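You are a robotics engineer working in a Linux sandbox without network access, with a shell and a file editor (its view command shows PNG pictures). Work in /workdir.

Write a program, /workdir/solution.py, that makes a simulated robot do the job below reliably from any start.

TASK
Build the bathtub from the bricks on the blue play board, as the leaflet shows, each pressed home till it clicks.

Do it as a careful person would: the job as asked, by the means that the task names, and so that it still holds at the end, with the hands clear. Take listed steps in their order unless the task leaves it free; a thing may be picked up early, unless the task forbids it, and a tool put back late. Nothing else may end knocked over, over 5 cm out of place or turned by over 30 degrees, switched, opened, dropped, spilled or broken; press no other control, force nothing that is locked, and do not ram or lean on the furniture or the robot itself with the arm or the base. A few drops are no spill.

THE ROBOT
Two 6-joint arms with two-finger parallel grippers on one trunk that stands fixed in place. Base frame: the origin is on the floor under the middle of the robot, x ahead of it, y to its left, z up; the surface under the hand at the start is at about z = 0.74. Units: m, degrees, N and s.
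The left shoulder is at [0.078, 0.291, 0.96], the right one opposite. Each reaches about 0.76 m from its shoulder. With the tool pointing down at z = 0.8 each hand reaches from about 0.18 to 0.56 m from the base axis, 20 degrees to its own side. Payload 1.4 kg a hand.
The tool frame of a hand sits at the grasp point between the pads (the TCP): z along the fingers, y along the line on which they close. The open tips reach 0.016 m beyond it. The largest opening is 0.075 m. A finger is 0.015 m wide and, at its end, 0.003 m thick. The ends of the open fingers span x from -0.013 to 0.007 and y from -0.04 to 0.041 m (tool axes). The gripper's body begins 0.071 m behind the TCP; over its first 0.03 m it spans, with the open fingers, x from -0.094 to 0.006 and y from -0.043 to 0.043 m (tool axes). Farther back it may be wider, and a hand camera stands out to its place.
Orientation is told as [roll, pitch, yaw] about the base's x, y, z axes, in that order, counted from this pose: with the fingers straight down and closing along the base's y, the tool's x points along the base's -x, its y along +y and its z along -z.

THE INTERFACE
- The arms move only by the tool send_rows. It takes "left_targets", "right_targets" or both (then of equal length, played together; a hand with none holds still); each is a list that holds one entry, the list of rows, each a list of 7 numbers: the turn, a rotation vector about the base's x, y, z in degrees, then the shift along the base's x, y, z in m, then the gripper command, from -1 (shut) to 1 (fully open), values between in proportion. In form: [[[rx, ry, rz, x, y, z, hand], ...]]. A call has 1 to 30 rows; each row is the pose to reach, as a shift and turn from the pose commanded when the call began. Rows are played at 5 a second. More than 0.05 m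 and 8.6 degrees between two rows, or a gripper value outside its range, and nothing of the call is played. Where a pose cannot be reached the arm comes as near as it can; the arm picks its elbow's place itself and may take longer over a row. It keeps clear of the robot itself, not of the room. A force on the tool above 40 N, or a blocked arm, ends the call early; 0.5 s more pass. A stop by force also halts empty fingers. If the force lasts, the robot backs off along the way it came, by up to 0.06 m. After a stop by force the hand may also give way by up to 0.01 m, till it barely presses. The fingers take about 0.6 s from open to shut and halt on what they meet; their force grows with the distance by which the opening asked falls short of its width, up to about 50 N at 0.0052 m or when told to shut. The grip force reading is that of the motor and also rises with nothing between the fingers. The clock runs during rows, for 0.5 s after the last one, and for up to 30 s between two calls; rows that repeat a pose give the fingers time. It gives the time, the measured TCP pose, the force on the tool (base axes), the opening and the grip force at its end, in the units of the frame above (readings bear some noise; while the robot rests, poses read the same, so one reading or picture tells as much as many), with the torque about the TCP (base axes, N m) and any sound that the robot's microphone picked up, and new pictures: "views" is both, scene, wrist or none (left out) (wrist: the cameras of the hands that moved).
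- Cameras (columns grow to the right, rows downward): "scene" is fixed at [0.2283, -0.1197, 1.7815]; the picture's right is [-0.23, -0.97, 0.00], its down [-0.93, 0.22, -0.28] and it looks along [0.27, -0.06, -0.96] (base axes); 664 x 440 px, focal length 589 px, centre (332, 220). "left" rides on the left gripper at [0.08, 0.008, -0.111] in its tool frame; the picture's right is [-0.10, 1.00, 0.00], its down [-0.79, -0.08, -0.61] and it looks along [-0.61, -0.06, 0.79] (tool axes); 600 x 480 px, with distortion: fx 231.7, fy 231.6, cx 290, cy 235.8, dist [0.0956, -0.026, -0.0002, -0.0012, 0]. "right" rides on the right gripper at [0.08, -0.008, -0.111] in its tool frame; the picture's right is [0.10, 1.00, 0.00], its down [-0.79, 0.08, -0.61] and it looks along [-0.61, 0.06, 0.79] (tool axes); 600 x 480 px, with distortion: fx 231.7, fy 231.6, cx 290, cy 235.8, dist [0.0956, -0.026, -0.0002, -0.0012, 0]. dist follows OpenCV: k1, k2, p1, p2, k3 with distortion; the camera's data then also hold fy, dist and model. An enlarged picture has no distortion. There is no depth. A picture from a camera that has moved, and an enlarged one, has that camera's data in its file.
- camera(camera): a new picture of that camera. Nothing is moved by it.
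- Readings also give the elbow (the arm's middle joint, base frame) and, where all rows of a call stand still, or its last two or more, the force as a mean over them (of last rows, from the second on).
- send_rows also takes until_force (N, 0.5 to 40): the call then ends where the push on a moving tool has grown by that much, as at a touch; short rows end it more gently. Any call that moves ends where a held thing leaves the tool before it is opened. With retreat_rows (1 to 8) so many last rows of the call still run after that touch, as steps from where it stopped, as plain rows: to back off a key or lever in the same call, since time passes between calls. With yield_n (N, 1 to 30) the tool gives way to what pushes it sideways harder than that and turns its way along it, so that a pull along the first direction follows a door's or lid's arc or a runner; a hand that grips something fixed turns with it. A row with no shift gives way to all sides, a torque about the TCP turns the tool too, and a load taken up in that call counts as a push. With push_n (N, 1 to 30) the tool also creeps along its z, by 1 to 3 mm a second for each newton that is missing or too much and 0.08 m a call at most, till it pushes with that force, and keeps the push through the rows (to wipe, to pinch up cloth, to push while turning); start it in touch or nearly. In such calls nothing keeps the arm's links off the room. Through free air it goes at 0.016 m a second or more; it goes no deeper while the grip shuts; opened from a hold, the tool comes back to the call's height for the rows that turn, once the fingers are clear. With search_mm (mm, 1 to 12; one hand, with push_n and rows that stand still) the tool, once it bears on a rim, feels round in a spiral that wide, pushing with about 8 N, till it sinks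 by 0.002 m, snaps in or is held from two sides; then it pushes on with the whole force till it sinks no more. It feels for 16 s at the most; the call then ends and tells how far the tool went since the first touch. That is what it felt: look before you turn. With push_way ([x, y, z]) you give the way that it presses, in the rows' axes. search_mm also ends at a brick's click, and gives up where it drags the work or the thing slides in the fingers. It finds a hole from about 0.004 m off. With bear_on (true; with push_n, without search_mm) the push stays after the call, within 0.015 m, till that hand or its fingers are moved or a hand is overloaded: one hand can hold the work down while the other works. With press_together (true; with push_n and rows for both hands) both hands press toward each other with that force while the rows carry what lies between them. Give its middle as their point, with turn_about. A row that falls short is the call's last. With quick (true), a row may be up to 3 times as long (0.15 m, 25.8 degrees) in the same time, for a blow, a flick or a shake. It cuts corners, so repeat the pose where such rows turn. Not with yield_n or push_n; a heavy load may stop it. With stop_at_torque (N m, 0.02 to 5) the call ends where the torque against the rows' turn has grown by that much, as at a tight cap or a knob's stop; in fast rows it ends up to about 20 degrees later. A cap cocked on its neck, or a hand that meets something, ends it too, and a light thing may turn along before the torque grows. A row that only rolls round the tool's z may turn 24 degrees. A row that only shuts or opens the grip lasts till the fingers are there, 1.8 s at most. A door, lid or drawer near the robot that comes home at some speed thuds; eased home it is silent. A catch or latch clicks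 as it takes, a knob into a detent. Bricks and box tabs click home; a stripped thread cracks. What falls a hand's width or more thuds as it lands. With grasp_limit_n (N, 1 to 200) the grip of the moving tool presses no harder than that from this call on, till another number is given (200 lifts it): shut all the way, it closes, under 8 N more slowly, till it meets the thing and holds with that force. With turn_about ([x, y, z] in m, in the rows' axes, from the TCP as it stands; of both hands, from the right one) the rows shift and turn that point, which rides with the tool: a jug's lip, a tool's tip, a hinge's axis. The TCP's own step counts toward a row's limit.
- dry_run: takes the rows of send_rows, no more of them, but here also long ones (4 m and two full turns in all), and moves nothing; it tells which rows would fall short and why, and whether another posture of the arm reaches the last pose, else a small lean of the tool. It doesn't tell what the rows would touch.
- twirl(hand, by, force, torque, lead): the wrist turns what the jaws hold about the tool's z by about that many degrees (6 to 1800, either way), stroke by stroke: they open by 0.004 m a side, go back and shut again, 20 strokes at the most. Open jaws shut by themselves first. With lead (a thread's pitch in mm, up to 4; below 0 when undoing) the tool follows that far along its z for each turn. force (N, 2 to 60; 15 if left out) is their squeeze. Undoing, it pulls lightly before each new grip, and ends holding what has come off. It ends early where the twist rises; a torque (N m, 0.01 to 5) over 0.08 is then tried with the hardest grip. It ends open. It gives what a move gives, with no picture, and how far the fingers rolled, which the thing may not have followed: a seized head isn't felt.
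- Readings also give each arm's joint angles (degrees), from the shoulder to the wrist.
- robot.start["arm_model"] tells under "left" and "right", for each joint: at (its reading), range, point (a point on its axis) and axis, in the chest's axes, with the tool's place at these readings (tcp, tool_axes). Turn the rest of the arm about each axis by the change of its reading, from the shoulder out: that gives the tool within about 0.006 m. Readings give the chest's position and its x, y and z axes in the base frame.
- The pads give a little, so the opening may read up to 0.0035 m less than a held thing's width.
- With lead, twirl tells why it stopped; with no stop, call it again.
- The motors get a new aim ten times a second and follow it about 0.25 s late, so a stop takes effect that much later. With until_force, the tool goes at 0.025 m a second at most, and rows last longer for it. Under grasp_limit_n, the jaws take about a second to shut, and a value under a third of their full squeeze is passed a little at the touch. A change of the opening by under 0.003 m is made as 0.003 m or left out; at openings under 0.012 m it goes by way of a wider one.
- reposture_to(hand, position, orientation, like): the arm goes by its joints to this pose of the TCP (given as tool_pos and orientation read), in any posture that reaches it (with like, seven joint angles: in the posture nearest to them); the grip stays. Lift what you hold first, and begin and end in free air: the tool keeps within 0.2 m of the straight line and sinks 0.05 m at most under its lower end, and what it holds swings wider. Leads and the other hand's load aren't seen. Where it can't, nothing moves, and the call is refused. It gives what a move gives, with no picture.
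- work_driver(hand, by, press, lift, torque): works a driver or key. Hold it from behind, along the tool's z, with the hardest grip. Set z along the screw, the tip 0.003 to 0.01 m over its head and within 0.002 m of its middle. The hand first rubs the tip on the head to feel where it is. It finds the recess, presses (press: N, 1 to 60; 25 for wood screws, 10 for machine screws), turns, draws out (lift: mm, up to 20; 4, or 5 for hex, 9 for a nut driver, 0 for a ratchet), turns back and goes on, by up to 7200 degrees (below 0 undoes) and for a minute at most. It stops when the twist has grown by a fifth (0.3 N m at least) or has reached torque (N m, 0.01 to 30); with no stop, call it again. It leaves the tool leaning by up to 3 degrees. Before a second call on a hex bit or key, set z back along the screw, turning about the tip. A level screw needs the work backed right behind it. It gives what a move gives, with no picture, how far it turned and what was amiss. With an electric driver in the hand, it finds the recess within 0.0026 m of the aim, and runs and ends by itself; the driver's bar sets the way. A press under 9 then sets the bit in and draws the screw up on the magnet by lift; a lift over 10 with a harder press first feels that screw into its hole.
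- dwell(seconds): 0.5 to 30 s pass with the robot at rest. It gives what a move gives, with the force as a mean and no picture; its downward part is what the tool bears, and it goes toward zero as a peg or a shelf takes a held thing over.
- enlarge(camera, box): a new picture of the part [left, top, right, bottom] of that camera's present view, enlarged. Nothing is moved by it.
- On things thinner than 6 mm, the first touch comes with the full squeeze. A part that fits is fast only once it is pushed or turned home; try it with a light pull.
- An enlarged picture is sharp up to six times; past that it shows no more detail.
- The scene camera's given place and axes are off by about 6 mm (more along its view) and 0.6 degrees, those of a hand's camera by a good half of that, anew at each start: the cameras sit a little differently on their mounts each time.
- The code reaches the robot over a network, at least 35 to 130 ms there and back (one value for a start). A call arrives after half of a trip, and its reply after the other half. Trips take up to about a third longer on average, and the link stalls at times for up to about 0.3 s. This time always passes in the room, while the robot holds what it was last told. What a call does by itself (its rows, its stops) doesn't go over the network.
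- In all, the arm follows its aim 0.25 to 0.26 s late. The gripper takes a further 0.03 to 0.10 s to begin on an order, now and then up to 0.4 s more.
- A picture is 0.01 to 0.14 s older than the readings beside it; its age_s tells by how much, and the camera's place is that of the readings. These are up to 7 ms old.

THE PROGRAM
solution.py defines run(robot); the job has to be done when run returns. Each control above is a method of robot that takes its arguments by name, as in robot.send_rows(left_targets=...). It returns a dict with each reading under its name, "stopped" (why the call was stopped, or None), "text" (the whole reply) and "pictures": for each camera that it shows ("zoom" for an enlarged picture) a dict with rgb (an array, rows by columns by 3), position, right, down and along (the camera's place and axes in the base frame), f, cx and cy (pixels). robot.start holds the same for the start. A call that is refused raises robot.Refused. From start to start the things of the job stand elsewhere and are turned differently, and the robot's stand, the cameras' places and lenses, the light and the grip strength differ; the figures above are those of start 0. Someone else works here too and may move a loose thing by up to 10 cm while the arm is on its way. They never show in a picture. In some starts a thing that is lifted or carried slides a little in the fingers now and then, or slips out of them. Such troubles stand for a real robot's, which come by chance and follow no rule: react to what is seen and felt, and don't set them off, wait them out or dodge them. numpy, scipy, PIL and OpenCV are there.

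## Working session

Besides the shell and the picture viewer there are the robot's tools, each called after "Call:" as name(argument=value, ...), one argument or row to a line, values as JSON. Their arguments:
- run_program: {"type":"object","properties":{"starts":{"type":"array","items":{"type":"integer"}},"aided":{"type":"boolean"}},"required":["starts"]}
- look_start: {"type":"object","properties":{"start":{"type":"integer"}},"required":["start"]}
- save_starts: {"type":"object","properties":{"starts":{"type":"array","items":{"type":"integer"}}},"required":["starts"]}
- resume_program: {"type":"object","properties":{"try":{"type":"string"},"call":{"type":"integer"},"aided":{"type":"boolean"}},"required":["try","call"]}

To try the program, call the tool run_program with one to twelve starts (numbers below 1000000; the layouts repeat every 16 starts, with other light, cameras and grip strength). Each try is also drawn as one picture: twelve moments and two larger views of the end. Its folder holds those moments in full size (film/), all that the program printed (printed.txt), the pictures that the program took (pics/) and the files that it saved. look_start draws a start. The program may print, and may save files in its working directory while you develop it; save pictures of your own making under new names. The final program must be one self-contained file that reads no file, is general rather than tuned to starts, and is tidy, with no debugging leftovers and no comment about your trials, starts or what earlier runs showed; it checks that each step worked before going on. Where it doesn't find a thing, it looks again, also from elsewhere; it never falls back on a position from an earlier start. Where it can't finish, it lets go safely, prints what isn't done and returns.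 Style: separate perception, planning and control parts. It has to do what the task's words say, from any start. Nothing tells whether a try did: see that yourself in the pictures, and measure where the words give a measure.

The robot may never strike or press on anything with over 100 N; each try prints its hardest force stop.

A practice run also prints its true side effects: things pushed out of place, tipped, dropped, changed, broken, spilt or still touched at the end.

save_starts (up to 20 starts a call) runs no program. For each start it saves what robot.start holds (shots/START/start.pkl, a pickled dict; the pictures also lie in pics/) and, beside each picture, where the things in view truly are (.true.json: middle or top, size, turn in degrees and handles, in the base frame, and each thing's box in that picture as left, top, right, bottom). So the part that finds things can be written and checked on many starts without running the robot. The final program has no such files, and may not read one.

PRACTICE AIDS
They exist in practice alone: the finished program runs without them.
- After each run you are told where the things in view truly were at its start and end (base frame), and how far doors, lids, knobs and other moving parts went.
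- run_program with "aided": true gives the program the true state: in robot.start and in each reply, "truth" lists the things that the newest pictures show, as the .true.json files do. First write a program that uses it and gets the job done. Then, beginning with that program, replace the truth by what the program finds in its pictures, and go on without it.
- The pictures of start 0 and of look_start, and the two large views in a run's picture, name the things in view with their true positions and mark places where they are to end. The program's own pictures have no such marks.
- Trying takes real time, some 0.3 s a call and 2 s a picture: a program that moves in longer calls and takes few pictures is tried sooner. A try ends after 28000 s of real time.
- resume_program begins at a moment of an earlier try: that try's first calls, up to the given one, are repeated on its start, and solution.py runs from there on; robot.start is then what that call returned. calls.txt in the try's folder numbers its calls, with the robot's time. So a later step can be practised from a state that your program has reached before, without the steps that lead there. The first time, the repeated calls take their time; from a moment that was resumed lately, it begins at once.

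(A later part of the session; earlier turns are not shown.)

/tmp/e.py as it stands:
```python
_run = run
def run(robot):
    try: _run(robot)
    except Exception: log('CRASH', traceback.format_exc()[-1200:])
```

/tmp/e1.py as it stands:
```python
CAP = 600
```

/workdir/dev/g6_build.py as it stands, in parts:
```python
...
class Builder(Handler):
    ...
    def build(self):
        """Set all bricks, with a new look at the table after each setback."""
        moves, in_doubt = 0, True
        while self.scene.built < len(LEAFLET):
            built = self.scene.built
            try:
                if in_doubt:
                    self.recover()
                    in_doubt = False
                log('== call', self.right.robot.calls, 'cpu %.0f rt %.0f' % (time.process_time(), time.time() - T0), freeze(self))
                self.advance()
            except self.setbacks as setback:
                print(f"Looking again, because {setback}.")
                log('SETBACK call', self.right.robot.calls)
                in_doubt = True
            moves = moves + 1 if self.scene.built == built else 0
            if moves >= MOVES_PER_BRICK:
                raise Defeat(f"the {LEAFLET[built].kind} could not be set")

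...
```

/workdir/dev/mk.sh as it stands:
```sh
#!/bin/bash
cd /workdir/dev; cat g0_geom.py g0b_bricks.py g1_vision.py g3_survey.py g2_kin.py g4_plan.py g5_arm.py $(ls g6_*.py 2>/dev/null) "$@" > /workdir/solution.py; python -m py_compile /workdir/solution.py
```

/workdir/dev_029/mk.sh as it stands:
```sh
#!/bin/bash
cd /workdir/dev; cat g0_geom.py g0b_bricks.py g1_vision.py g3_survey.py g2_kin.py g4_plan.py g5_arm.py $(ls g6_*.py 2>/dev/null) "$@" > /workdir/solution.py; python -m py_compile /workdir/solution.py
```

```bash
cd /workdir/runs; grep -v "fit \|sight moved\|held 0" 031_start2/out.txt | cut -c1-150 | tail -52; grep -h "SETBACK\|Looking\|CRASH\|UNS\|DONE\|Giving\|END" 031_start13/out.txt | cut -c1-150
```

```text
== call 55 cpu 12 rt 204 
PICK green 6x10 plate right at [ 551.19 -164.85  750.2 ] tilt 0 studs tool z [ 0.  0. -1.] t 66.8
  at [-0.8   0.76 -0.7 ]
  shut w 56.2 of 57.3 from 61
DOWN green 6x10 plate [-1.18  0.27 -1.36 -0.08  0.1  -0.17] t 85.7
== call 71 cpu 13 rt 332 
PICK yellow 2x4 brick left at [462.11 248.16 749.6 ] tilt 0  tool z [ 0. -0. -1.] t 23.4
  neighbour moved [  7.2    8.09 -16.51]
  at [0.45 2.08 0.16]
  shut w 30.6 of 31.4 from 55
DOWN yellow 2x4 brick [-0.78  1.91 -6.5   0.37  0.18  0.03] t 115.5
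== call 90 cpu 15 rt 401 
PICK yellow 2x4 brick right at [381.93 -20.44 749.6 ] tilt 0  tool z [ 0.  0. -1.] t 93.0
  at [ 0.45  1.87 -0.05]
  shut w 30.6 of 31.4 from 55
SET yellow 2x4 brick
 gauge [ 0.22  0.68 15.93 -0.16 -0.24  0.12] h 16.31 x 0.66 lean 0.12 level None t 135.7
 gauge [-2.14 -0.44  4.6  -0.08  0.49  0.02] h 1.51 x 0.23 lean 0.22 level 4.15 t 137.0
 gauge [-2.13 -0.48  4.45 -0.11  0.35 -0.02] h 1.39 x 0.27 lean 0.16 level 4.15 t 138.5
   hop [-2.03 -0.47  0.    0.  ] lift 1.00 [0.3  0.32 0.27 0.3  0.32 0.27]
 gauge [ 0.02 -0.03  3.91  0.   -0.21  0.02] h 3.94 x 0.04 lean 0.09 level 4.15 t 140.3
  HEARD click None
press 29 right [-0.    0.21 -0.02] dq [ 0.1  0.5 -0.1  0.2 -0.1  0.1] click
 gauge [-0.19 -0.03  0.27 -0.05  0.05 -0.01] h -0.00 x 0.02 lean 0.03 level 4.15 t 142.9
DONE 1 clicks 1 t 145.8 call 111 rt 509
== call 111 cpu 16 rt 509 
PICK yellow 2x4 brick left at [644.06 246.96 749.6 ] tilt 0  tool z [ 0.42 -0.   -0.91] t 122.3
  at [ 0.49 -2.46 -0.83]
  shut w 62.7 of 63.4 from 75
DOWN yellow 2x4 brick [-0.1  -0.58 -6.74 -0.05  0.01 -0.03] t 167.1
== call 128 cpu 17 rt 573 
PICK yellow 2x4 brick right at [383.32 -22.17 749.6 ] tilt 0  tool z [ 0.  0. -1.] t 149.3
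  at [ 2.34 -0.1   1.  ]
  at [-0.1   0.03  1.47]
  shut w 30.7 of 31.4 from 55
SET yellow 2x4 brick
 gauge [-2.9   0.95 34.49 -0.46  0.15 -0.24] h 30.58 x 1.18 lean 0.13 level None t 189.2
 gauge [-1.28  0.28  7.59  0.07  0.35  0.15] h 5.84 x 0.40 lean 0.15 level None t 190.9
 gauge [-1.92  0.27  4.3   0.1   0.16 -0.05] h 1.67 x 0.46 lean 0.08 level 4.15 t 192.4
   hop [-1.87  0.28  0.    0.  ] lift 1.00 [0.3  0.32 0.27 0.3  0.32 0.27]
 gauge [ 0.99 -0.79  4.34 -0.28 -0.4  -0.04] h 5.59 x 0.88 lean 0.21 level 4.15 t 194.3
   hop [ 0.98 -0.79  0.    0.  ] lift 1.00 [0.3  0.32 0.27 0.3  0.32 0.27]
 gauge [-0.28  0.83  4.27  0.25  0.   -0.02] h 4.00 x 0.86 lean 0.04 level 4.15 t 196.1
   hop [-0.22  0.84  0.    0.  ] lift 0.97 [0.21 0.32 0.27 0.3  0.17 0.27]
 gauge [0.05 0.03 3.64 0.14 0.04 0.03] h 3.70 x 0.03 lean 0.04 level 4.15 t 197.9
  HEARD click None
press 29 right [-0.14 -0.04 -0.03] dq [ 0.1  0.4 -0.1 -0.1  0.2  0.1] click
 gauge [-0.13  0.01  0.18  0.01  0.04  0.03] h 0.00 x 0.02 lean 0.02 level 4.15 t 200.4
DONE 2 clicks 1 t 203.3 call 155 rt 737
Giving up, because of the time cap.
Not set: white 2x8 plate (step 3), white 2x8 plate (step 3), blue 2x3 plate (step 4), blue 2x3 plate (step 4), white 1x6 brick (step 5), white 1x6 bri
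END rt 742
DONE 1 clicks 1 t 131.6 call 91 rt 427
DONE 2 clicks 1 t 190.1 call 133 rt 624
Giving up, because of the time cap.
END rt 629
```

```bash
cd /workdir/dev; echo "CAP = 11000" > /tmp/e1.py; ./mk.sh x_dev.py /tmp/e.py /tmp/e1.py; rm -f /tmp/stop; cp -r /workdir/dev /workdir/dev_032
```

```text
(no output)
```

Call:
run_program(
  starts=[36,37,38,39,40,41,42,43,44,45,46,47],
)

```text
start 36: the program ran to its end; ended at 1036 s after 804 calls; force stops 0; side effects: none; picture: runs/032_start36/film.png
truly, at the start (base frame, m): green base plate middle [0.507, -0.221, 0.753], turned 91.0 degrees; yellow two-by-four brick middle [0.449, -0.017, 0.759], turned 98.0 degrees; yellow two-by-four brick middle [0.464, 0.15, 0.759], turned -89.0 degrees; white two-by-eight building plate middle [0.435, -0.401, 0.752], turned 53.0 degrees; white two-by-eight building plate middle [0.523, 0.024, 0.753], turned 91.0 degrees; blue two-by-three building plate middle [0.595, -0.6, 0.753], turned -168.0 degrees; blue two-by-three building plate middle [0.619, -0.341, 0.753], turned -156.0 degrees; white one-by-six brick middle [0.514, -0.453, 0.759], turned 90.0 degrees; white one-by-six brick middle [0.639, -0.029, 0.759], turned 108.0 degrees; white one-by-four brick middle [0.558, -0.479, 0.759], turned -69.0 degrees; white one-by-four brick middle [0.493, -0.095, 0.759], turned -91.0 degrees; pink round brick middle [0.578, 0.018, 0.759], turned -168.0 degrees; brown one-by-four building plate middle [0.516, 0.148, 0.753], turned 88.0 degrees; purple one-by-two brick middle [0.616, -0.481, 0.759], turned 46.0 degrees; grey one-by-two brick middle [0.476, -0.606, 0.759], turned -72.0 degrees; red round brick middle [0.592, -0.059, 0.759], turned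 72.0 degrees
truly, at the end (base frame, m): green base plate middle [0.485, -0.228, 0.753], turned 90.0 degrees; yellow two-by-four brick middle [0.485, -0.196, 0.766], turned 0.0 degrees; yellow two-by-four brick middle [0.485, -0.26, 0.766], turned 0.0 degrees; white two-by-eight building plate middle [0.469, -0.228, 0.778], turned 90.0 degrees; white two-by-eight building plate middle [0.501, -0.228, 0.778], turned 90.0 degrees; blue two-by-three building plate middle [0.485, -0.252, 0.785], turned 90.0 degrees; blue two-by-three building plate middle [0.485, -0.204, 0.785], turned 90.0 degrees; white one-by-six brick middle [0.509, -0.228, 0.791], turned 90.0 degrees; white one-by-six brick middle [0.461, -0.228, 0.791], turned 90.0 degrees; white one-by-four brick middle [0.485, -0.284, 0.791], turned 0.0 degrees; white one-by-four brick middle [0.485, -0.172, 0.791], turned 180.0 degrees; pink round brick middle [0.485, -0.212, 0.798], turned 180.0 degrees; brown one-by-four building plate middle [0.485, -0.252, 0.804], turned -180.0 degrees; purple one-by-two brick middle [0.485, -0.252, 0.817], turned -180.0 degrees; grey one-by-two brick middle [0.485, -0.284, 0.83], turned 180.0 degrees; red round brick middle [0.461, -0.284, 0.81], turned 41.0 degrees

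start 37: the program ran to its end; ended at 1196 s after 965 calls; force stops 0; side effects: none; picture: runs/032_start37/film.png
truly, at the start (base frame, m): green base plate middle [0.558, -0.147, 0.753], turned 84.0 degrees; yellow two-by-four brick middle [0.639, 0.248, 0.759], turned -91.0 degrees; yellow two-by-four brick middle [0.447, 0.233, 0.759], turned 44.0 degrees; white two-by-eight building plate middle [0.463, -0.308, 0.753], turned -88.0 degrees; white two-by-eight building plate middle [0.523, 0.124, 0.753], turned 91.0 degrees; blue two-by-three building plate middle [0.511, -0.48, 0.753], turned 43.0 degrees; blue two-by-three building plate middle [0.629, -0.474, 0.753], turned 150.0 degrees; white one-by-six brick middle [0.514, -0.353, 0.759], turned 90.0 degrees; white one-by-six brick middle [0.42, 0.128, 0.748], turned 95.0 degrees; white one-by-four brick middle [0.432, -0.456, 0.757], turned 163.0 degrees; white one-by-four brick middle [0.45, 0.04, 0.759], turned -166.0 degrees; pink round brick middle [0.605, 0.015, 0.759], turned -180.0 degrees; brown one-by-four building plate middle [0.547, 0.218, 0.753], turned 8.0 degrees; purple one-by-two brick middle [0.625, -0.368, 0.759], turned 132.0 degrees; grey one-by-two brick middle [0.599, -0.297, 0.759], turned -33.0 degrees; red round brick middle [0.603, 0.175, 0.759], turned -173.0 degrees
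truly, at the end (base frame, m): green base plate middle [0.494, -0.204, 0.753], turned 88.0 degrees; yellow two-by-four brick middle [0.494, -0.236, 0.766], turned 178.0 degrees; yellow two-by-four brick middle [0.495, -0.172, 0.766], turned -2.0 degrees; white two-by-eight building plate middle [0.478, -0.204, 0.778], turned -92.0 degrees; white two-by-eight building plate middle [0.51, -0.205, 0.778], turned 88.0 degrees; blue two-by-three building plate middle [0.495, -0.18, 0.785], turned -92.0 degrees; blue two-by-three building plate middle [0.494, -0.228, 0.785], turned 88.0 degrees; white one-by-six brick middle [0.518, -0.205, 0.791], turned 88.0 degrees; white one-by-six brick middle [0.47, -0.204, 0.791], turned 88.0 degrees; white one-by-four brick middle [0.496, -0.148, 0.791], turned 178.0 degrees; white one-by-four brick middle [0.493, -0.26, 0.791], turned 178.0 degrees; pink round brick middle [0.495, -0.188, 0.798], turned 88.0 degrees; brown one-by-four building plate middle [0.494, -0.228, 0.804], turned -2.0 degrees; purple one-by-two brick middle [0.494, -0.229, 0.817], turned 179.0 degrees; grey one-by-two brick middle [0.493, -0.26, 0.81], turned 178.0 degrees; red round brick middle [0.469, -0.26, 0.81], turned -105.0 degrees

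start 38: the program ran to its end; ended at 2386 s after 1691 calls; force stops 0; side effects: none; picture: runs/032_start38/film.png
truly, at the start (base frame, m): green base plate middle [0.446, -0.262, 0.753], turned -1.0 degrees; yellow two-by-four brick middle [0.639, 0.148, 0.759], turned -91.0 degrees; yellow two-by-four brick middle [0.435, 0.14, 0.757], turned 85.0 degrees; white two-by-eight building plate middle [0.447, -0.407, 0.753], turned -104.0 degrees; white two-by-eight building plate middle [0.523, 0.024, 0.753], turned 91.0 degrees; blue two-by-three building plate middle [0.632, -0.544, 0.753], turned 173.0 degrees; blue two-by-three building plate middle [0.464, -0.556, 0.753], turned -58.0 degrees; white one-by-six brick middle [0.514, -0.453, 0.759], turned 90.0 degrees; white one-by-six brick middle [0.573, 0.029, 0.759], turned -91.0 degrees; white one-by-four brick middle [0.588, -0.426, 0.759], turned -60.0 degrees; white one-by-four brick middle [0.437, -0.046, 0.758], turned 59.0 degrees; pink round brick middle [0.448, 0.022, 0.759], turned 114.0 degrees; brown one-by-four building plate middle [0.608, 0.042, 0.753], turned -91.0 degrees; purple one-by-two brick middle [0.553, -0.574, 0.759], turned -158.0 degrees; grey one-by-two brick middle [0.643, -0.366, 0.759], turned -105.0 degrees; red round brick middle [0.483, 0.101, 0.759], turned -179.0 degrees
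truly, at the end (base frame, m): green base plate middle [0.501, -0.249, 0.753], turned 91.0 degrees; yellow two-by-four brick middle [0.502, -0.281, 0.766], turned -179.0 degrees; yellow two-by-four brick middle [0.501, -0.217, 0.766], turned 1.0 degrees; white two-by-eight building plate middle [0.485, -0.249, 0.778], turned 91.0 degrees; white two-by-eight building plate middle [0.517, -0.249, 0.778], turned 91.0 degrees; blue two-by-three building plate middle [0.502, -0.273, 0.785], turned 91.0 degrees; blue two-by-three building plate middle [0.501, -0.225, 0.785], turned -89.0 degrees; white one-by-six brick middle [0.525, -0.248, 0.791], turned 91.0 degrees; white one-by-six brick middle [0.477, -0.249, 0.791], turned -89.0 degrees; white one-by-four brick middle [0.502, -0.305, 0.791], turned 1.0 degrees; white one-by-four brick middle [0.5, -0.193, 0.791], turned 1.0 degrees; pink round brick middle [0.501, -0.233, 0.798], turned 1.0 degrees; brown one-by-four building plate middle [0.502, -0.273, 0.804], turned -179.0 degrees; purple one-by-two brick middle [0.502, -0.273, 0.817], turned 1.0 degrees; grey one-by-two brick middle [0.502, -0.305, 0.81], turned 1.0 degrees; red round brick middle [0.483, 0.101, 0.759], turned -179.0 degrees

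start 39: the program ran to its end; ended at 2048 s after 1439 calls; force stops 1, the hardest at 40 N; side effects: tub model is still touched; tub model is still touched; picture: runs/032_start39/film.png
truly, at the start (base frame, m): green base plate middle [0.579, -0.161, 0.753], turned 7.0 degrees; yellow two-by-four brick middle [0.636, 0.199, 0.759], turned -90.0 degrees; yellow two-by-four brick middle [0.484, -0.056, 0.759], turned -178.0 degrees; white two-by-eight building plate middle [0.461, -0.358, 0.753], turned -88.0 degrees; white two-by-eight building plate middle [0.52, 0.074, 0.753], turned 91.0 degrees; blue two-by-three building plate middle [0.472, -0.53, 0.753], turned -111.0 degrees; blue two-by-three building plate middle [0.535, -0.316, 0.753], turned -80.0 degrees; white one-by-six brick middle [0.634, -0.333, 0.759], turned 68.0 degrees; white one-by-six brick middle [0.586, 0.085, 0.759], turned 101.0 degrees; white one-by-four brick middle [0.641, -0.428, 0.759], turned -128.0 degrees; white one-by-four brick middle [0.418, 0.03, 0.748], turned 80.0 degrees; pink round brick middle [0.618, -0.003, 0.759], turned -80.0 degrees; brown one-by-four building plate middle [0.513, 0.199, 0.753], turned 88.0 degrees; purple one-by-two brick middle [0.541, -0.395, 0.759], turned -147.0 degrees; grey one-by-two brick middle [0.62, -0.499, 0.759], turned 4.0 degrees; red round brick middle [0.558, 0.201, 0.759], turned -133.0 degrees
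truly, at the end (base frame, m): green base plate middle [0.328, -0.412, 0.884], turned 159.0 degrees; yellow two-by-four brick middle [0.36, -0.425, 0.888], turned -111.0 degrees; yellow two-by-four brick middle [0.302, -0.403, 0.904], turned -111.0 degrees; white two-by-eight building plate middle [0.328, -0.43, 0.908], turned 159.0 degrees; white two-by-eight building plate middle [0.34, -0.4, 0.909], turned 159.0 degrees; blue two-by-three building plate middle [0.313, -0.408, 0.921], turned -21.0 degrees; white one-by-six brick middle [0.345, -0.394, 0.922], turned -20.0 degrees; white one-by-six brick middle [0.328, -0.439, 0.921], turned 158.0 degrees; white one-by-four brick middle [0.387, -0.436, 0.908], turned -111.0 degrees; white one-by-four brick middle [0.286, -0.397, 0.934], turned -111.0 degrees; pink round brick middle [0.323, -0.412, 0.931], turned -21.0 degrees; brown one-by-four building plate middle [0.361, -0.427, 0.928], turned -111.0 degrees; purple one-by-two brick middle [0.364, -0.428, 0.941], turned -111.0 degrees; grey one-by-two brick middle [0.62, -0.499, 0.759], turned 4.0 degrees; red round brick middle [0.379, -0.23, 0.752], turned 74.0 degrees; blue round brick middle [0.4, -0.416, 0.927], turned 36.0 degrees

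start 40: the program did not end by itself; ended at 781 s after 538 calls; force stops 0; side effects: none; picture: runs/032_start40/film.png
truly, at the start (base frame, m): green base plate middle [0.562, -0.21, 0.753], turned -141.0 degrees; yellow two-by-four brick middle [0.639, 0.148, 0.759], turned -91.0 degrees; yellow two-by-four brick middle [0.437, 0.122, 0.758], turned -16.0 degrees; white two-by-eight building plate middle [0.463, -0.408, 0.753], turned -88.0 degrees; white two-by-eight building plate middle [0.523, 0.024, 0.753], turned 91.0 degrees; blue two-by-three building plate middle [0.596, -0.365, 0.753], turned 35.0 degrees; blue two-by-three building plate middle [0.432, -0.516, 0.75], turned 69.0 degrees; white one-by-six brick middle [0.514, -0.453, 0.759], turned 90.0 degrees; white one-by-six brick middle [0.594, 0.02, 0.759], turned 50.0 degrees; white one-by-four brick middle [0.643, -0.474, 0.759], turned 95.0 degrees; white one-by-four brick middle [0.426, 0.016, 0.748], turned -92.0 degrees; pink round brick middle [0.579, -0.063, 0.759], turned -92.0 degrees; brown one-by-four building plate middle [0.537, 0.165, 0.753], turned 166.0 degrees; purple one-by-two brick middle [0.576, -0.451, 0.759], turned -12.0 degrees; grey one-by-two brick middle [0.466, -0.605, 0.759], turned 111.0 degrees; red round brick middle [0.598, 0.164, 0.759], turned 178.0 degrees
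truly, at the end (base frame, m): green base plate middle [0.491, -0.236, 0.753], turned -91.0 degrees; yellow two-by-four brick middle [0.489, -0.26, 0.77], turned -179.0 degrees; yellow two-by-four brick middle [0.492, -0.204, 0.766], turned 179.0 degrees; white two-by-eight building plate middle [0.463, -0.408, 0.753], turned -88.0 degrees; white two-by-eight building plate middle [0.523, 0.024, 0.753], turned 91.0 degrees; blue two-by-three building plate middle [0.596, -0.365, 0.753], turned 35.0 degrees; blue two-by-three building plate middle [0.432, -0.516, 0.75], turned 69.0 degrees; white one-by-six brick middle [0.514, -0.453, 0.759], turned 90.0 degrees; white one-by-six brick middle [0.594, 0.02, 0.759], turned 50.0 degrees; white one-by-four brick middle [0.643, -0.474, 0.759], turned 95.0 degrees; white one-by-four brick middle [0.426, 0.016, 0.748], turned -92.0 degrees; pink round brick middle [0.579, -0.063, 0.759], turned -92.0 degrees; brown one-by-four building plate middle [0.537, 0.165, 0.753], turned 166.0 degrees; purple one-by-two brick middle [0.576, -0.451, 0.759], turned -12.0 degrees; grey one-by-two brick middle [0.466, -0.605, 0.759], turned 112.0 degrees; red round brick middle [0.598, 0.164, 0.759], turned 178.0 degrees

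start 41: the program ran to its end; ended at 1437 s after 1058 calls; force stops 1, the hardest at 40 N; side effects: tub model is still touched; tub model is still touched; picture: runs/032_start41/film.png
truly, at the start (base frame, m): green base plate middle [0.552, -0.187, 0.753], turned -121.0 degrees; yellow two-by-four brick middle [0.635, 0.196, 0.759], turned -90.0 degrees; yellow two-by-four brick middle [0.46, 0.195, 0.759], turned -88.0 degrees; white two-by-eight building plate middle [0.467, -0.363, 0.753], turned -87.0 degrees; white two-by-eight building plate middle [0.521, 0.07, 0.753], turned 92.0 degrees; blue two-by-three building plate middle [0.448, -0.533, 0.751], turned 99.0 degrees; blue two-by-three building plate middle [0.585, -0.319, 0.753], turned 94.0 degrees; white one-by-six brick middle [0.519, -0.407, 0.759], turned 91.0 degrees; white one-by-six brick middle [0.631, 0.122, 0.759], turned -3.0 degrees; white one-by-four brick middle [0.598, -0.438, 0.759], turned -29.0 degrees; white one-by-four brick middle [0.573, -0.048, 0.759], turned 88.0 degrees; pink round brick middle [0.617, 0.023, 0.759], turned 29.0 degrees; brown one-by-four building plate middle [0.558, 0.206, 0.753], turned -13.0 degrees; purple one-by-two brick middle [0.512, -0.504, 0.759], turned -151.0 degrees; grey one-by-two brick middle [0.575, -0.549, 0.759], turned 75.0 degrees; red round brick middle [0.456, -0.042, 0.759], turned -45.0 degrees
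truly, at the end (base frame, m): green base plate middle [0.308, -0.414, 0.847], turned -23.0 degrees; yellow two-by-four brick middle [0.338, -0.428, 0.84], turned -114.0 degrees; yellow two-by-four brick middle [0.29, -0.407, 0.876], turned 66.0 degrees; white two-by-eight building plate middle [0.314, -0.435, 0.868], turned 157.0 degrees; white two-by-eight building plate middle [0.327, -0.406, 0.869], turned 157.0 degrees; blue two-by-three building plate middle [0.306, -0.414, 0.887], turned 157.0 degrees; white one-by-six brick middle [0.337, -0.401, 0.88], turned 158.0 degrees; white one-by-six brick middle [0.318, -0.445, 0.879], turned -24.0 degrees; white one-by-four brick middle [0.37, -0.441, 0.848], turned 66.0 degrees; white one-by-four brick middle [0.285, -0.405, 0.911], turned -114.0 degrees; pink round brick middle [0.318, -0.42, 0.893], turned 66.0 degrees; brown one-by-four building plate middle [0.352, -0.434, 0.877], turned 66.0 degrees; purple one-by-two brick middle [0.359, -0.437, 0.887], turned -114.0 degrees; grey one-by-two brick middle [0.567, -0.693, 0.752], turned -11.0 degrees; red round brick middle [0.482, -0.049, 0.759], turned -56.0 degrees; blue round brick middle [0.522, -0.03, 0.759], turned -64.0 degrees

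start 42: the program ran to its end; ended at 1608 s after 1190 calls; force stops 1, the hardest at 42 N; side effects: none; picture: runs/032_start42/film.png
truly, at the start (base frame, m): green base plate middle [0.508, -0.229, 0.753], turned 113.0 degrees; yellow two-by-four brick middle [0.637, 0.096, 0.759], turned -133.0 degrees; yellow two-by-four brick middle [0.469, 0.16, 0.759], turned -90.0 degrees; white two-by-eight building plate middle [0.444, -0.544, 0.753], turned -88.0 degrees; white two-by-eight building plate middle [0.526, 0.033, 0.753], turned 90.0 degrees; blue two-by-three building plate middle [0.605, -0.534, 0.753], turned 96.0 degrees; blue two-by-three building plate middle [0.62, -0.475, 0.753], turned 180.0 degrees; white one-by-six brick middle [0.444, -0.442, 0.759], turned -1.0 degrees; white one-by-six brick middle [0.575, 0.037, 0.759], turned -91.0 degrees; white one-by-four brick middle [0.526, -0.379, 0.759], turned 64.0 degrees; white one-by-four brick middle [0.425, -0.003, 0.748], turned -100.0 degrees; pink round brick middle [0.642, -0.05, 0.759], turned 65.0 degrees; brown one-by-four building plate middle [0.52, 0.157, 0.753], turned 87.0 degrees; purple one-by-two brick middle [0.614, -0.386, 0.759], turned 98.0 degrees; grey one-by-two brick middle [0.514, -0.595, 0.759], turned -175.0 degrees; red round brick middle [0.545, -0.07, 0.759], turned 179.0 degrees
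truly, at the end (base frame, m): green base plate middle [0.492, -0.225, 0.753], turned -92.0 degrees; yellow two-by-four brick middle [0.493, -0.193, 0.766], turned 178.0 degrees; yellow two-by-four brick middle [0.491, -0.257, 0.766], turned -2.0 degrees; white two-by-eight building plate middle [0.476, -0.224, 0.778], turned -92.0 degrees; white two-by-eight building plate middle [0.508, -0.226, 0.778], turned 88.0 degrees; blue two-by-three building plate middle [0.491, -0.249, 0.785], turned 88.0 degrees; blue two-by-three building plate middle [0.493, -0.201, 0.785], turned -92.0 degrees; white one-by-six brick middle [0.516, -0.226, 0.791], turned -92.0 degrees; white one-by-six brick middle [0.468, -0.224, 0.791], turned 88.0 degrees; white one-by-four brick middle [0.494, -0.169, 0.791], turned -2.0 degrees; white one-by-four brick middle [0.49, -0.281, 0.791], turned 178.0 degrees; pink round brick middle [0.493, -0.209, 0.798], turned -2.0 degrees; brown one-by-four building plate middle [0.491, -0.249, 0.804], turned 178.0 degrees; purple one-by-two brick middle [0.491, -0.249, 0.817], turned 178.0 degrees; grey one-by-two brick middle [0.382, -0.151, 0.748], turned 98.0 degrees; red round brick middle [0.466, -0.28, 0.81], turned -105.0 degrees

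start 43: the program ran to its end; ended at 1060 s after 866 calls; force stops 0; side effects: none; picture: runs/032_start43/film.png
truly, at the start (base frame, m): green base plate middle [0.524, -0.163, 0.753], turned -172.0 degrees; yellow two-by-four brick middle [0.639, 0.198, 0.759], turned -91.0 degrees; yellow two-by-four brick middle [0.464, 0.2, 0.759], turned -89.0 degrees; white two-by-eight building plate middle [0.463, -0.358, 0.753], turned -88.0 degrees; white two-by-eight building plate middle [0.523, 0.074, 0.753], turned 91.0 degrees; blue two-by-three building plate middle [0.544, -0.533, 0.753], turned -89.0 degrees; blue two-by-three building plate middle [0.632, -0.292, 0.753], turned -124.0 degrees; white one-by-six brick middle [0.464, -0.456, 0.759], turned -178.0 degrees; white one-by-six brick middle [0.632, 0.102, 0.759], turned -143.0 degrees; white one-by-four brick middle [0.634, -0.505, 0.759], turned -109.0 degrees; white one-by-four brick middle [0.459, -0.028, 0.759], turned -136.0 degrees; pink round brick middle [0.617, 0.018, 0.759], turned 80.0 degrees; brown one-by-four building plate middle [0.516, 0.198, 0.753], turned 88.0 degrees; purple one-by-two brick middle [0.596, -0.372, 0.759], turned -126.0 degrees; grey one-by-two brick middle [0.433, -0.514, 0.756], turned 45.0 degrees; red round brick middle [0.466, 0.036, 0.759], turned 15.0 degrees
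truly, at the end (base frame, m): green base plate middle [0.476, -0.196, 0.753], turned 91.0 degrees; yellow two-by-four brick middle [0.476, -0.228, 0.766], turned -179.0 degrees; yellow two-by-four brick middle [0.475, -0.164, 0.766], turned -179.0 degrees; white two-by-eight building plate middle [0.46, -0.196, 0.778], turned 91.0 degrees; white two-by-eight building plate middle [0.492, -0.196, 0.778], turned 91.0 degrees; blue two-by-three building plate middle [0.475, -0.172, 0.785], turned -89.0 degrees; white one-by-six brick middle [0.5, -0.196, 0.791], turned 91.0 degrees; white one-by-six brick middle [0.452, -0.196, 0.791], turned -89.0 degrees; white one-by-four brick middle [0.476, -0.252, 0.791], turned 1.0 degrees; white one-by-four brick middle [0.475, -0.14, 0.791], turned -179.0 degrees; pink round brick middle [0.475, -0.18, 0.798], turned 1.0 degrees; brown one-by-four building plate middle [0.476, -0.22, 0.804], turned -179.0 degrees; purple one-by-two brick middle [0.476, -0.22, 0.817], turned -179.0 degrees; grey one-by-two brick middle [0.476, -0.252, 0.81], turned 0.0 degrees; red round brick middle [0.453, -0.252, 0.811], turned -136.0 degrees; blue round brick middle [0.501, -0.252, 0.811], turned 26.0 degrees

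start 44: the program ran to its end; ended at 2372 s after 1519 calls; force stops 0; side effects: none; picture: runs/032_start44/film.png
truly, at the start (base frame, m): green base plate middle [0.482, -0.245, 0.753], turned 77.0 degrees; yellow two-by-four brick middle [0.639, 0.148, 0.759], turned -91.0 degrees; yellow two-by-four brick middle [0.43, 0.071, 0.757], turned 142.0 degrees; white two-by-eight building plate middle [0.448, -0.414, 0.753], turned -99.0 degrees; white two-by-eight building plate middle [0.523, 0.024, 0.753], turned 91.0 degrees; blue two-by-three building plate middle [0.625, -0.568, 0.753], turned -11.0 degrees; blue two-by-three building plate middle [0.573, -0.375, 0.753], turned 111.0 degrees; white one-by-six brick middle [0.455, -0.589, 0.759], turned 15.0 degrees; white one-by-six brick middle [0.6, 0.02, 0.759], turned 92.0 degrees; white one-by-four brick middle [0.532, -0.507, 0.759], turned 139.0 degrees; white one-by-four brick middle [0.461, -0.014, 0.759], turned -83.0 degrees; pink round brick middle [0.579, -0.106, 0.759], turned 145.0 degrees; brown one-by-four building plate middle [0.516, 0.148, 0.753], turned 88.0 degrees; purple one-by-two brick middle [0.435, -0.534, 0.757], turned 30.0 degrees; grey one-by-two brick middle [0.624, -0.459, 0.759], turned 118.0 degrees; red round brick middle [0.513, -0.105, 0.759], turned 6.0 degrees
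truly, at the end (base frame, m): green base plate middle [0.431, -0.242, 0.751], turned 79.0 degrees; yellow two-by-four brick middle [0.424, -0.274, 0.764], turned 169.0 degrees; yellow two-by-four brick middle [0.436, -0.211, 0.765], turned 169.0 degrees; white two-by-eight building plate middle [0.413, -0.239, 0.775], turned 79.0 degrees; white two-by-eight building plate middle [0.444, -0.245, 0.778], turned 79.0 degrees; blue two-by-three building plate middle [0.424, -0.266, 0.783], turned -101.0 degrees; blue two-by-three building plate middle [0.433, -0.219, 0.784], turned 79.0 degrees; white one-by-six brick middle [0.451, -0.247, 0.792], turned -101.0 degrees; white one-by-six brick middle [0.404, -0.238, 0.787], turned -101.0 degrees; white one-by-four brick middle [0.417, -0.297, 0.789], turned 169.0 degrees; white one-by-four brick middle [0.438, -0.187, 0.791], turned 169.0 degrees; pink round brick middle [0.43, -0.227, 0.796], turned 169.0 degrees; brown one-by-four building plate middle [0.422, -0.266, 0.802], turned 169.0 degrees; purple one-by-two brick middle [0.421, -0.266, 0.815], turned -11.0 degrees; grey one-by-two brick middle [0.624, -0.459, 0.759], turned 118.0 degrees; red round brick middle [0.391, -0.292, 0.807], turned -46.0 degrees

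start 45: the program ran to its end; ended at 1070 s after 837 calls; force stops 0; side effects: none; picture: runs/032_start45/film.png
truly, at the start (base frame, m): green base plate middle [0.448, -0.236, 0.753], turned 38.0 degrees; yellow two-by-four brick middle [0.639, 0.098, 0.759], turned -91.0 degrees; yellow two-by-four brick middle [0.472, 0.082, 0.759], turned -94.0 degrees; white two-by-eight building plate middle [0.461, -0.424, 0.753], turned -90.0 degrees; white two-by-eight building plate middle [0.523, -0.026, 0.753], turned 91.0 degrees; blue two-by-three building plate middle [0.454, -0.58, 0.753], turned 34.0 degrees; blue two-by-three building plate middle [0.552, -0.384, 0.753], turned -90.0 degrees; white one-by-six brick middle [0.615, -0.422, 0.759], turned 74.0 degrees; white one-by-six brick middle [0.642, -0.041, 0.759], turned 111.0 degrees; white one-by-four brick middle [0.6, -0.571, 0.759], turned 12.0 degrees; white one-by-four brick middle [0.471, -0.047, 0.759], turned 59.0 degrees; pink round brick middle [0.643, -0.139, 0.759], turned 72.0 degrees; brown one-by-four building plate middle [0.516, 0.098, 0.753], turned 88.0 degrees; purple one-by-two brick middle [0.525, -0.466, 0.759], turned -68.0 degrees; grey one-by-two brick middle [0.447, -0.638, 0.759], turned 135.0 degrees; red round brick middle [0.507, -0.128, 0.759], turned -83.0 degrees
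truly, at the end (base frame, m): green base plate middle [0.495, -0.246, 0.753], turned 94.0 degrees; yellow two-by-four brick middle [0.497, -0.278, 0.766], turned -176.0 degrees; yellow two-by-four brick middle [0.493, -0.214, 0.766], turned -176.0 degrees; white two-by-eight building plate middle [0.479, -0.247, 0.778], turned 94.0 degrees; white two-by-eight building plate middle [0.511, -0.245, 0.778], turned 94.0 degrees; blue two-by-three building plate middle [0.494, -0.222, 0.785], turned 94.0 degrees; blue two-by-three building plate middle [0.497, -0.27, 0.785], turned 94.0 degrees; white one-by-six brick middle [0.519, -0.245, 0.791], turned -86.0 degrees; white one-by-six brick middle [0.471, -0.248, 0.791], turned 94.0 degrees; white one-by-four brick middle [0.499, -0.302, 0.791], turned 4.0 degrees; white one-by-four brick middle [0.492, -0.19, 0.791], turned 4.0 degrees; pink round brick middle [0.494, -0.23, 0.798], turned 94.0 degrees; brown one-by-four building plate middle [0.497, -0.27, 0.804], turned 4.0 degrees; purple one-by-two brick middle [0.497, -0.27, 0.817], turned 4.0 degrees; grey one-by-two brick middle [0.499, -0.302, 0.83], turned -177.0 degrees; red round brick middle [0.475, -0.304, 0.81], turned -109.0 degrees

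start 46: the program ran to its end; ended at 630 s after 510 calls; force stops 0; side effects: none; picture: runs/032_start46/film.png
truly, at the start (base frame, m): green base plate middle [0.472, -0.141, 0.753], turned 84.0 degrees; yellow two-by-four brick middle [0.62, 0.261, 0.759], turned -5.0 degrees; yellow two-by-four brick middle [0.464, 0.25, 0.759], turned -89.0 degrees; white two-by-eight building plate middle [0.463, -0.308, 0.753], turned -88.0 degrees; white two-by-eight building plate middle [0.523, 0.124, 0.753], turned 91.0 degrees; blue two-by-three building plate middle [0.469, -0.455, 0.753], turned -174.0 degrees; blue two-by-three building plate middle [0.581, -0.266, 0.753], turned 93.0 degrees; white one-by-six brick middle [0.514, -0.353, 0.759], turned 90.0 degrees; white one-by-six brick middle [0.573, 0.129, 0.759], turned -91.0 degrees; white one-by-four brick middle [0.616, -0.4, 0.759], turned -11.0 degrees; white one-by-four brick middle [0.433, 0.126, 0.757], turned -10.0 degrees; pink round brick middle [0.603, 0.003, 0.759], turned 110.0 degrees; brown one-by-four building plate middle [0.433, 0.048, 0.751], turned 166.0 degrees; purple one-by-two brick middle [0.643, -0.337, 0.759], turned 59.0 degrees; grey one-by-two brick middle [0.622, -0.451, 0.759], turned -74.0 degrees; red round brick middle [0.563, 0.255, 0.759], turned 53.0 degrees
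truly, at the end (base frame, m): green base plate middle [0.483, -0.213, 0.753], turned 91.0 degrees; yellow two-by-four brick middle [0.484, -0.245, 0.766], turned 1.0 degrees; yellow two-by-four brick middle [0.483, -0.181, 0.766], turned -179.0 degrees; white two-by-eight building plate middle [0.467, -0.213, 0.778], turned -89.0 degrees; white two-by-eight building plate middle [0.499, -0.212, 0.778], turned 91.0 degrees; blue two-by-three building plate middle [0.483, -0.189, 0.785], turned -89.0 degrees; blue two-by-three building plate middle [0.484, -0.237, 0.785], turned 91.0 degrees; white one-by-six brick middle [0.507, -0.212, 0.791], turned 91.0 degrees; white one-by-six brick middle [0.459, -0.213, 0.791], turned -89.0 degrees; white one-by-four brick middle [0.482, -0.157, 0.791], turned 1.0 degrees; white one-by-four brick middle [0.484, -0.269, 0.791], turned 1.0 degrees; pink round brick middle [0.483, -0.197, 0.798], turned 91.0 degrees; brown one-by-four building plate middle [0.484, -0.237, 0.804], turned -179.0 degrees; purple one-by-two brick middle [0.643, -0.337, 0.759], turned 59.0 degrees; grey one-by-two brick middle [0.622, -0.451, 0.759], turned -74.0 degrees; red round brick middle [0.578, 0.197, 0.759], turned 53.0 degrees

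start 47: the program ran to its end; ended at 1173 s after 886 calls; force stops 0; side effects: none; picture: runs/032_start47/film.png
truly, at the start (base frame, m): green base plate middle [0.534, -0.182, 0.753], turned 9.0 degrees; yellow two-by-four brick middle [0.641, 0.162, 0.759], turned -90.0 degrees; yellow two-by-four brick middle [0.463, -0.076, 0.759], turned -12.0 degrees; white two-by-eight building plate middle [0.47, -0.396, 0.753], turned -87.0 degrees; white two-by-eight building plate middle [0.606, -0.057, 0.753], turned -178.0 degrees; blue two-by-three building plate middle [0.556, -0.519, 0.753], turned -91.0 degrees; blue two-by-three building plate middle [0.605, -0.337, 0.753], turned 118.0 degrees; white one-by-six brick middle [0.528, -0.398, 0.759], turned 68.0 degrees; white one-by-six brick middle [0.457, 0.054, 0.759], turned -152.0 degrees; white one-by-four brick middle [0.634, -0.559, 0.759], turned -75.0 degrees; white one-by-four brick middle [0.432, 0.129, 0.757], turned -158.0 degrees; pink round brick middle [0.629, 0.002, 0.759], turned -48.0 degrees; brown one-by-four building plate middle [0.517, 0.161, 0.753], turned 89.0 degrees; purple one-by-two brick middle [0.637, -0.49, 0.759], turned -39.0 degrees; grey one-by-two brick middle [0.47, -0.495, 0.759], turned -74.0 degrees; red round brick middle [0.589, 0.11, 0.759], turned -105.0 degrees
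truly, at the end (base frame, m): green base plate middle [0.496, -0.186, 0.753], turned -85.0 degrees; yellow two-by-four brick middle [0.499, -0.218, 0.766], turned -174.0 degrees; yellow two-by-four brick middle [0.493, -0.154, 0.766], turned 6.0 degrees; white two-by-eight building plate middle [0.48, -0.188, 0.778], turned 96.0 degrees; white two-by-eight building plate middle [0.512, -0.185, 0.778], turned -84.0 degrees; blue two-by-three building plate middle [0.498, -0.21, 0.785], turned -85.0 degrees; blue two-by-three building plate middle [0.494, -0.162, 0.785], turned 96.0 degrees; white one-by-six brick middle [0.52, -0.184, 0.791], turned -84.0 degrees; white one-by-six brick middle [0.472, -0.188, 0.791], turned -84.0 degrees; white one-by-four brick middle [0.501, -0.242, 0.791], turned 5.0 degrees; white one-by-four brick middle [0.491, -0.13, 0.791], turned -174.0 degrees; pink round brick middle [0.494, -0.17, 0.798], turned -84.0 degrees; brown one-by-four building plate middle [0.498, -0.21, 0.804], turned -174.0 degrees; purple one-by-two brick middle [0.498, -0.21, 0.817], turned 6.0 degrees; grey one-by-two brick middle [0.501, -0.242, 0.81], turned 6.0 degrees; red round brick middle [0.478, -0.244, 0.81], turned -179.0 degrees
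```

```bash
cd /workdir/runs; for d in 032_start*; do [ -d $d ] || continue; echo "$d: $(grep -c ^DONE $d/out.txt) done; anew $(grep -c ANEW $d/out.txt) regrip $(grep -c REGRIP $d/out.txt) uns $(grep -c ^UNS $d/out.txt); $(grep -h 'END rt\|CRASH' $d/out.txt | cut -c1-60)"; grep -h "Looking again\|Giving\|While" $d/out.txt | sed 's/Looking again, because//' | cut -c1-90 | uniq -c | head -9; done
```

```text
032_start36: 18 done; anew 1 regrip 1 uns 1; END rt 4041
      2  the blue 1x1 round brick has slid in the fingers.
032_start37: 18 done; anew 3 regrip 0 uns 2; END rt 4745
      1  the red 1x1 round brick has slid in the fingers.
032_start38: 14 done; anew 14 regrip 4 uns 0; END rt 8442
      1  the grey 1x2 brick would not go onto its studs.
      1  the grey 1x2 brick has slid in the fingers.
      1  the blue 1x1 round brick slipped out.
     15  the blue 1x1 round brick is not in sight.
      1 Giving up, because the blue 1x1 round brick could not be set.
032_start39: 15 done; anew 2 regrip 0 uns 1; END rt 10931
      1  the grey 1x2 brick is not where it was.
      1  the blue 1x1 round brick has slid in the fingers.
      1  the red 1x1 round brick has slid in the fingers.
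      1  the red 1x1 round brick is not where it was.
     12  the green 6x10 plate is not in sight.
      1 Giving up, because the red 1x1 round brick could not be set.
032_start40: 1 done; anew 0 regrip 0 uns 1; 
      1  the right arm stopped in row 4 (right hand): the held thing left the tool.
      1  the right arm stopped in row 18 (right hand): the held thing left the tool.
      6  the yellow 2x4 brick is not in sight.
032_start41: 13 done; anew 0 regrip 4 uns 3; END rt 7660
      1  the blue 2x3 plate is not in sight.
      6  the grey 1x2 brick is not where it was.
      2  the fingers did not close on the grey 1x2 brick.
      1  the grey 1x2 brick is not where it was.
      3  the green 6x10 plate is not in sight.
      1 Giving up, because the grey 1x2 brick could not be set.
032_start42: 16 done; anew 2 regrip 0 uns 6; END rt 5753
      1  the yellow 2x4 brick is not where it was.
      3  the blue 1x1 round brick has slid in the fingers.
      1  the grey 1x2 brick has slid in the fingers.
      2  the green 6x10 plate is not where it was.
      1  the grey 1x2 brick is not where it was.
      1  the right arm stopped in row 3 (right hand): the arm was blocked (arm near the robot's bo
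      1  the grey 1x2 brick is not where it was.
      1 Giving up, because the grey 1x2 brick could not be set.
032_start43: 16 done; anew 5 regrip 1 uns 4; CRASH Traceback (most recent call last):
032_start44: 15 done; anew 1 regrip 1 uns 1; END rt 7755
      1  the white 1x6 brick has slid in the fingers.
      2  the red 1x1 round brick has slid in the fingers.
     14  the red 1x1 round brick is not in sight.
      1 Giving up, because the red 1x1 round brick could not be set.
032_start45: 18 done; anew 6 regrip 1 uns 0; END rt 4784
      1  the brown 1x4 plate is not where it was.
      1  the red 1x1 round brick has slid in the fingers.
032_start46: 12 done; anew 1 regrip 0 uns 0; CRASH Traceback (most recent call last):
032_start47: 18 done; anew 7 regrip 0 uns 0; END rt 5186
      1  the white 1x4 brick has slid in the fingers.
      2  the green 6x10 plate is not where it was.
```

```bash
cd /workdir/runs; for s in 43 46; do tail -14 032_start$s/out.txt | cut -c1-170; done; echo; tail -5 032_start40/out.txt | cut -c1-200; tail -5 032_start40/printed.txt | cut -c1-300; tail -3 032_start40/calls.txt | cut -c1-200
```

```text
    ~~~~~~~~~~~~^^
  File "solution.py", line 2251, in advance
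    if not self.pick(move.arm, move.part, move.grasp):
           ~~~~~~~~~^^^^^^^^^^^^^^^^^^^^^^^^^^^^^^^^^
  File "solution.py", line 2067, in pick
    found = find_near(picture, other, 14, self.screens(other), least_edges=60)
  File "solution.py", line 1028, in find_near
    fit = track(picture, part.model, back @ part.place, reach, prior, screens, turns)
  File "solution.py", line 992, in track
    table = slide(picture, rows, guess, pixels, step, np.where(rows[:, 6] == OUTLINE, 2.0, 1.0))
  File "solution.py", line 487, in slide
    total = np.zeros((2 * cells + 1, 2 * cells + 1), np.float32)
ValueError: negative dimensions are not allowed

    ~~~~~~~~~~~~^^
  File "solution.py", line 2251, in advance
    if not self.pick(move.arm, move.part, move.grasp):
           ~~~~~~~~~^^^^^^^^^^^^^^^^^^^^^^^^^^^^^^^^^
  File "solution.py", line 2067, in pick
    found = find_near(picture, other, 14, self.screens(other), least_edges=60)
  File "solution.py", line 1028, in find_near
    fit = track(picture, part.model, back @ part.place, reach, prior, screens, turns)
  File "solution.py", line 992, in track
    table = slide(picture, rows, guess, pixels, step, np.where(rows[:, 6] == OUTLINE, 2.0, 1.0))
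  File "solution.py", line 487, in slide
    total = np.zeros((2 * cells + 1, 2 * cells + 1), np.float32)
ValueError: negative dimensions are not allowed


survey missing ['yellow 2x4 brick']
[122] view gr60:43 wh16:97 wh6:93 pu2:90 wh4:87 bl6:85
survey missing ['yellow 2x4 brick']
[123] view gr60:83 pi4:91 wh6:86 gr2:85 wh16:51
survey missing ['yellow 2x4 brick', 'blue 1x1 round brick']
536 781.1 s enlarge
537 781.2 s enlarge
538 781.3 s enlarge
```

```bash
cd /workdir/runs; grep -n -B6 -A4 "HEARD.*held thing" 032_start40/out.txt | grep -v "fit \|sight moved" | cut -c1-150; cat /tmp/mo.py /tmp/ctx.sh
```

```text
15-  at [ 1.35 -0.79 -0.76]
16-  shut w 56.1 of 57.3 from 61
17:  HEARD None stopped in row 4 (right hand): the held thing left the tool; the commanded pose is now the measured one
18-Looking again, because the right arm stopped in row 4 (right hand): the held thing left the tool.
19-SETBACK call 47
20-[9] view gr60:95 pi4:92 wh4:75 gr2:55
21-survey missing ['white 1x6 brick', 'blue 1x1 round brick']
--
134-  at [1.19 0.29 0.95]
135-  shut w 30.6 of 31.4 from 55
136-SET yellow 2x4 brick
137:  HEARD None stopped in row 18 (right hand): the held thing left the tool; the commanded pose is now the measured one
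138-Looking again, because the right arm stopped in row 18 (right hand): the held thing left the tool.
139-SETBACK call 163
140-[54] view gr60:82 pi4:92 gr2:84 bl1:83 wh4:69
141-survey missing ['yellow 2x4 brick']
import sys,glob,cv2,numpy as np
# mo.py run ids... -> /tmp/m.jpg
ims=[]; run=None
for a in sys.argv[1:]:
    if 'start' in a: run=a; continue
    f=glob.glob(f'/workdir/runs/{run}/d{int(a):03d}_*.jpg')
    if not f: continue
    im=cv2.imread(f[0]); im=cv2.resize(im,(480,384),interpolation=cv2.INTER_AREA); cv2.putText(im,f'{run[9:]}:{a}',(5,20),0,.6,(0,255,0),2); ims.append(im)
c=3 if len(ims)>4 else 2
while len(ims)%c: ims.append(np.zeros_like(ims[0]))
cv2.imwrite('/tmp/m.jpg',np.vstack([np.hstack(ims[i:i+c]) for i in range(0,len(ims),c)]))
#!/bin/bash
# ctx.sh run pattern before after [nth]
f=/workdir/runs/$1/out.txt; n=$(grep -n -E "$2" $f | sed -n "${5:-1}p" | cut -d: -f1); a=$((n-$3)); [ $a -lt 1 ] && a=1
sed -n "$a,$((n+$4))p" $f | sed -E 's/ E \[ ?0\. +0\. +/ E[/; s/ +/ /g; s/ (brick|plate)//; s/ score//' | cut -c1-${W:-150}
```

```bash
cd /workdir/runs; free -m | head -2; ls 032_start40 | grep -v "^[dvs][0-9]" ; cat > /tmp/c.sh <<'EOF'
#!/bin/bash
# c.sh run pattern before after [nth]   compact context, only key lines unless ALL=1
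f=/workdir/runs/$1/out.txt; F='fit |sight moved|== call'; [ -n "$ALL" ] && F='== call'
grep -v -E "$F" $f > /tmp/c.txt; n=$(grep -n -E "$2" /tmp/c.txt | sed -n "${5:-1}p" | cut -d: -f1); a=$((n-$3)); [ $a -lt 1 ] && a=1
sed -n "$a,$((n+$4))p" /tmp/c.txt | sed -E 's/ E \[ ?-?0\. +-?0\. +/ E[/; s/ +/ /g; s/ (brick|plate)//; s/ lift .*//; s/ t [0-9.]+$//; s/([0-9]\.[0-9])[0-9]/\1/g; s/\[ /[/g' | cut -c1-${W:-130}
EOF
chmod +x /tmp/c.sh; /tmp/c.sh 032_start36 "has slid" 9 0 1;  /tmp/c.sh 032_start36 "has slid" 5 0 2; /tmp/c.sh 032_start37 "has slid" 8 0 1; /tmp/c.sh 032_start45 "has slid" 6 0 1
```

```text
               total        used        free      shared  buff/cache   available
Mem:            3984         327        3717          13         128        3657
calls.txt
film
film.png
out.txt
pics
printed.txt
solution.py
start.pkl
 shut w 14.6 of 15.4 from 39
[311] held 0.7/0.7 slid [-0.3 -0.0 0.0 -0. -0.8 -0. ] w 14.6
DOWN blue 1x1 round [-3.1 1.7 4.1 0.2 0.2 -0.0]
PICK blue 1x1 round right at [330.4 -25.8 749.6 ] tilt 0 tool z [0. 0. -1.]
 at [1.6 -0.3 0. ]
 shut w 14.3 of 15.4 from 39
SET blue 1x1 round
[317] held 0.7/0.7 slid [-3.0 0.2 1.8 -0.6 0.6 0.0] w 14.3
 gauge [3.1 1.7 42.3 1.8 0.3 -0. ] h 46.7 x 1.5 lean 0.0 level None
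Looking again, because the blue 1x1 round has slid in the fingers.
 at [0.4 0.0 -1.2]
 shut w 14.3 of 15.4 from 39
SET blue 1x1 round
[327] held 0.7/0.7 slid [-2.4 0.2 3.0 -0.5 0.8 0.0] w 14.3
 gauge [3.5 -5.5 36.6 0.5 0.7 -0. ] h 41.3 x 5.7 lean 0.0 level None
Looking again, because the blue 1x1 round has slid in the fingers.
[425] held 0.6/0.6 slid [1.9 0.1 -2.7 -0.2 0.6 -0.0] w 14.4
 gauge [-3.4 -0.8 7.0 0.1 0.2 -0. ] h 1.8 x 0.7 lean -0.0 level None
[427] held 0.6/0.6 slid [0.9 -0.1 -0.8 0.4 0.8 0. ] w 14.4
 gauge [-4.2 -1.0 8.0 -0.4 1.1 -0. ] h 1.4 x 0.9 lean 0.0 level None
 hop [-4.0 -1.0 0. 0. ]
[429] held 0.6/0.6 slid [1.7 -0.0 -1.8 -0.1 1.3 -0. ] w 14.4
 gauge [-4.5 0.1 8.7 -0.0 1.2 -0. ] h 2.1 x 0.2 lean 0.0 level None
ANEW
Looking again, because the red 1x1 round has slid in the fingers.
[412] held 0.6/0.6 slid [-0.1 -0.1 0. 1.0 -0.9 0.0] w 14.3
 gauge [-1.7 -1.6 3.8 -0.8 -0.4 -0. ] h 1.2 x 1.4 lean 0.0 level 4.1
 hop [-1.9 -1.6 0. 0. ]
[414] held 0.7/0.7 slid [3.9 -0.3 -3.8 -0.2 3.3 0.0] w 14.3
 gauge [-4.5 -0.5 7.6 0.1 2.1 -0. ] h 1.4 x 0.1 lean -0.0 level None
ANEW
Looking again, because the red 1x1 round has slid in the fingers.
```

```bash
cd /workdir/runs; python /tmp/mo.py 032_start36 315 317 327 032_start45 412 414 413
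```

```text
(no output)
```

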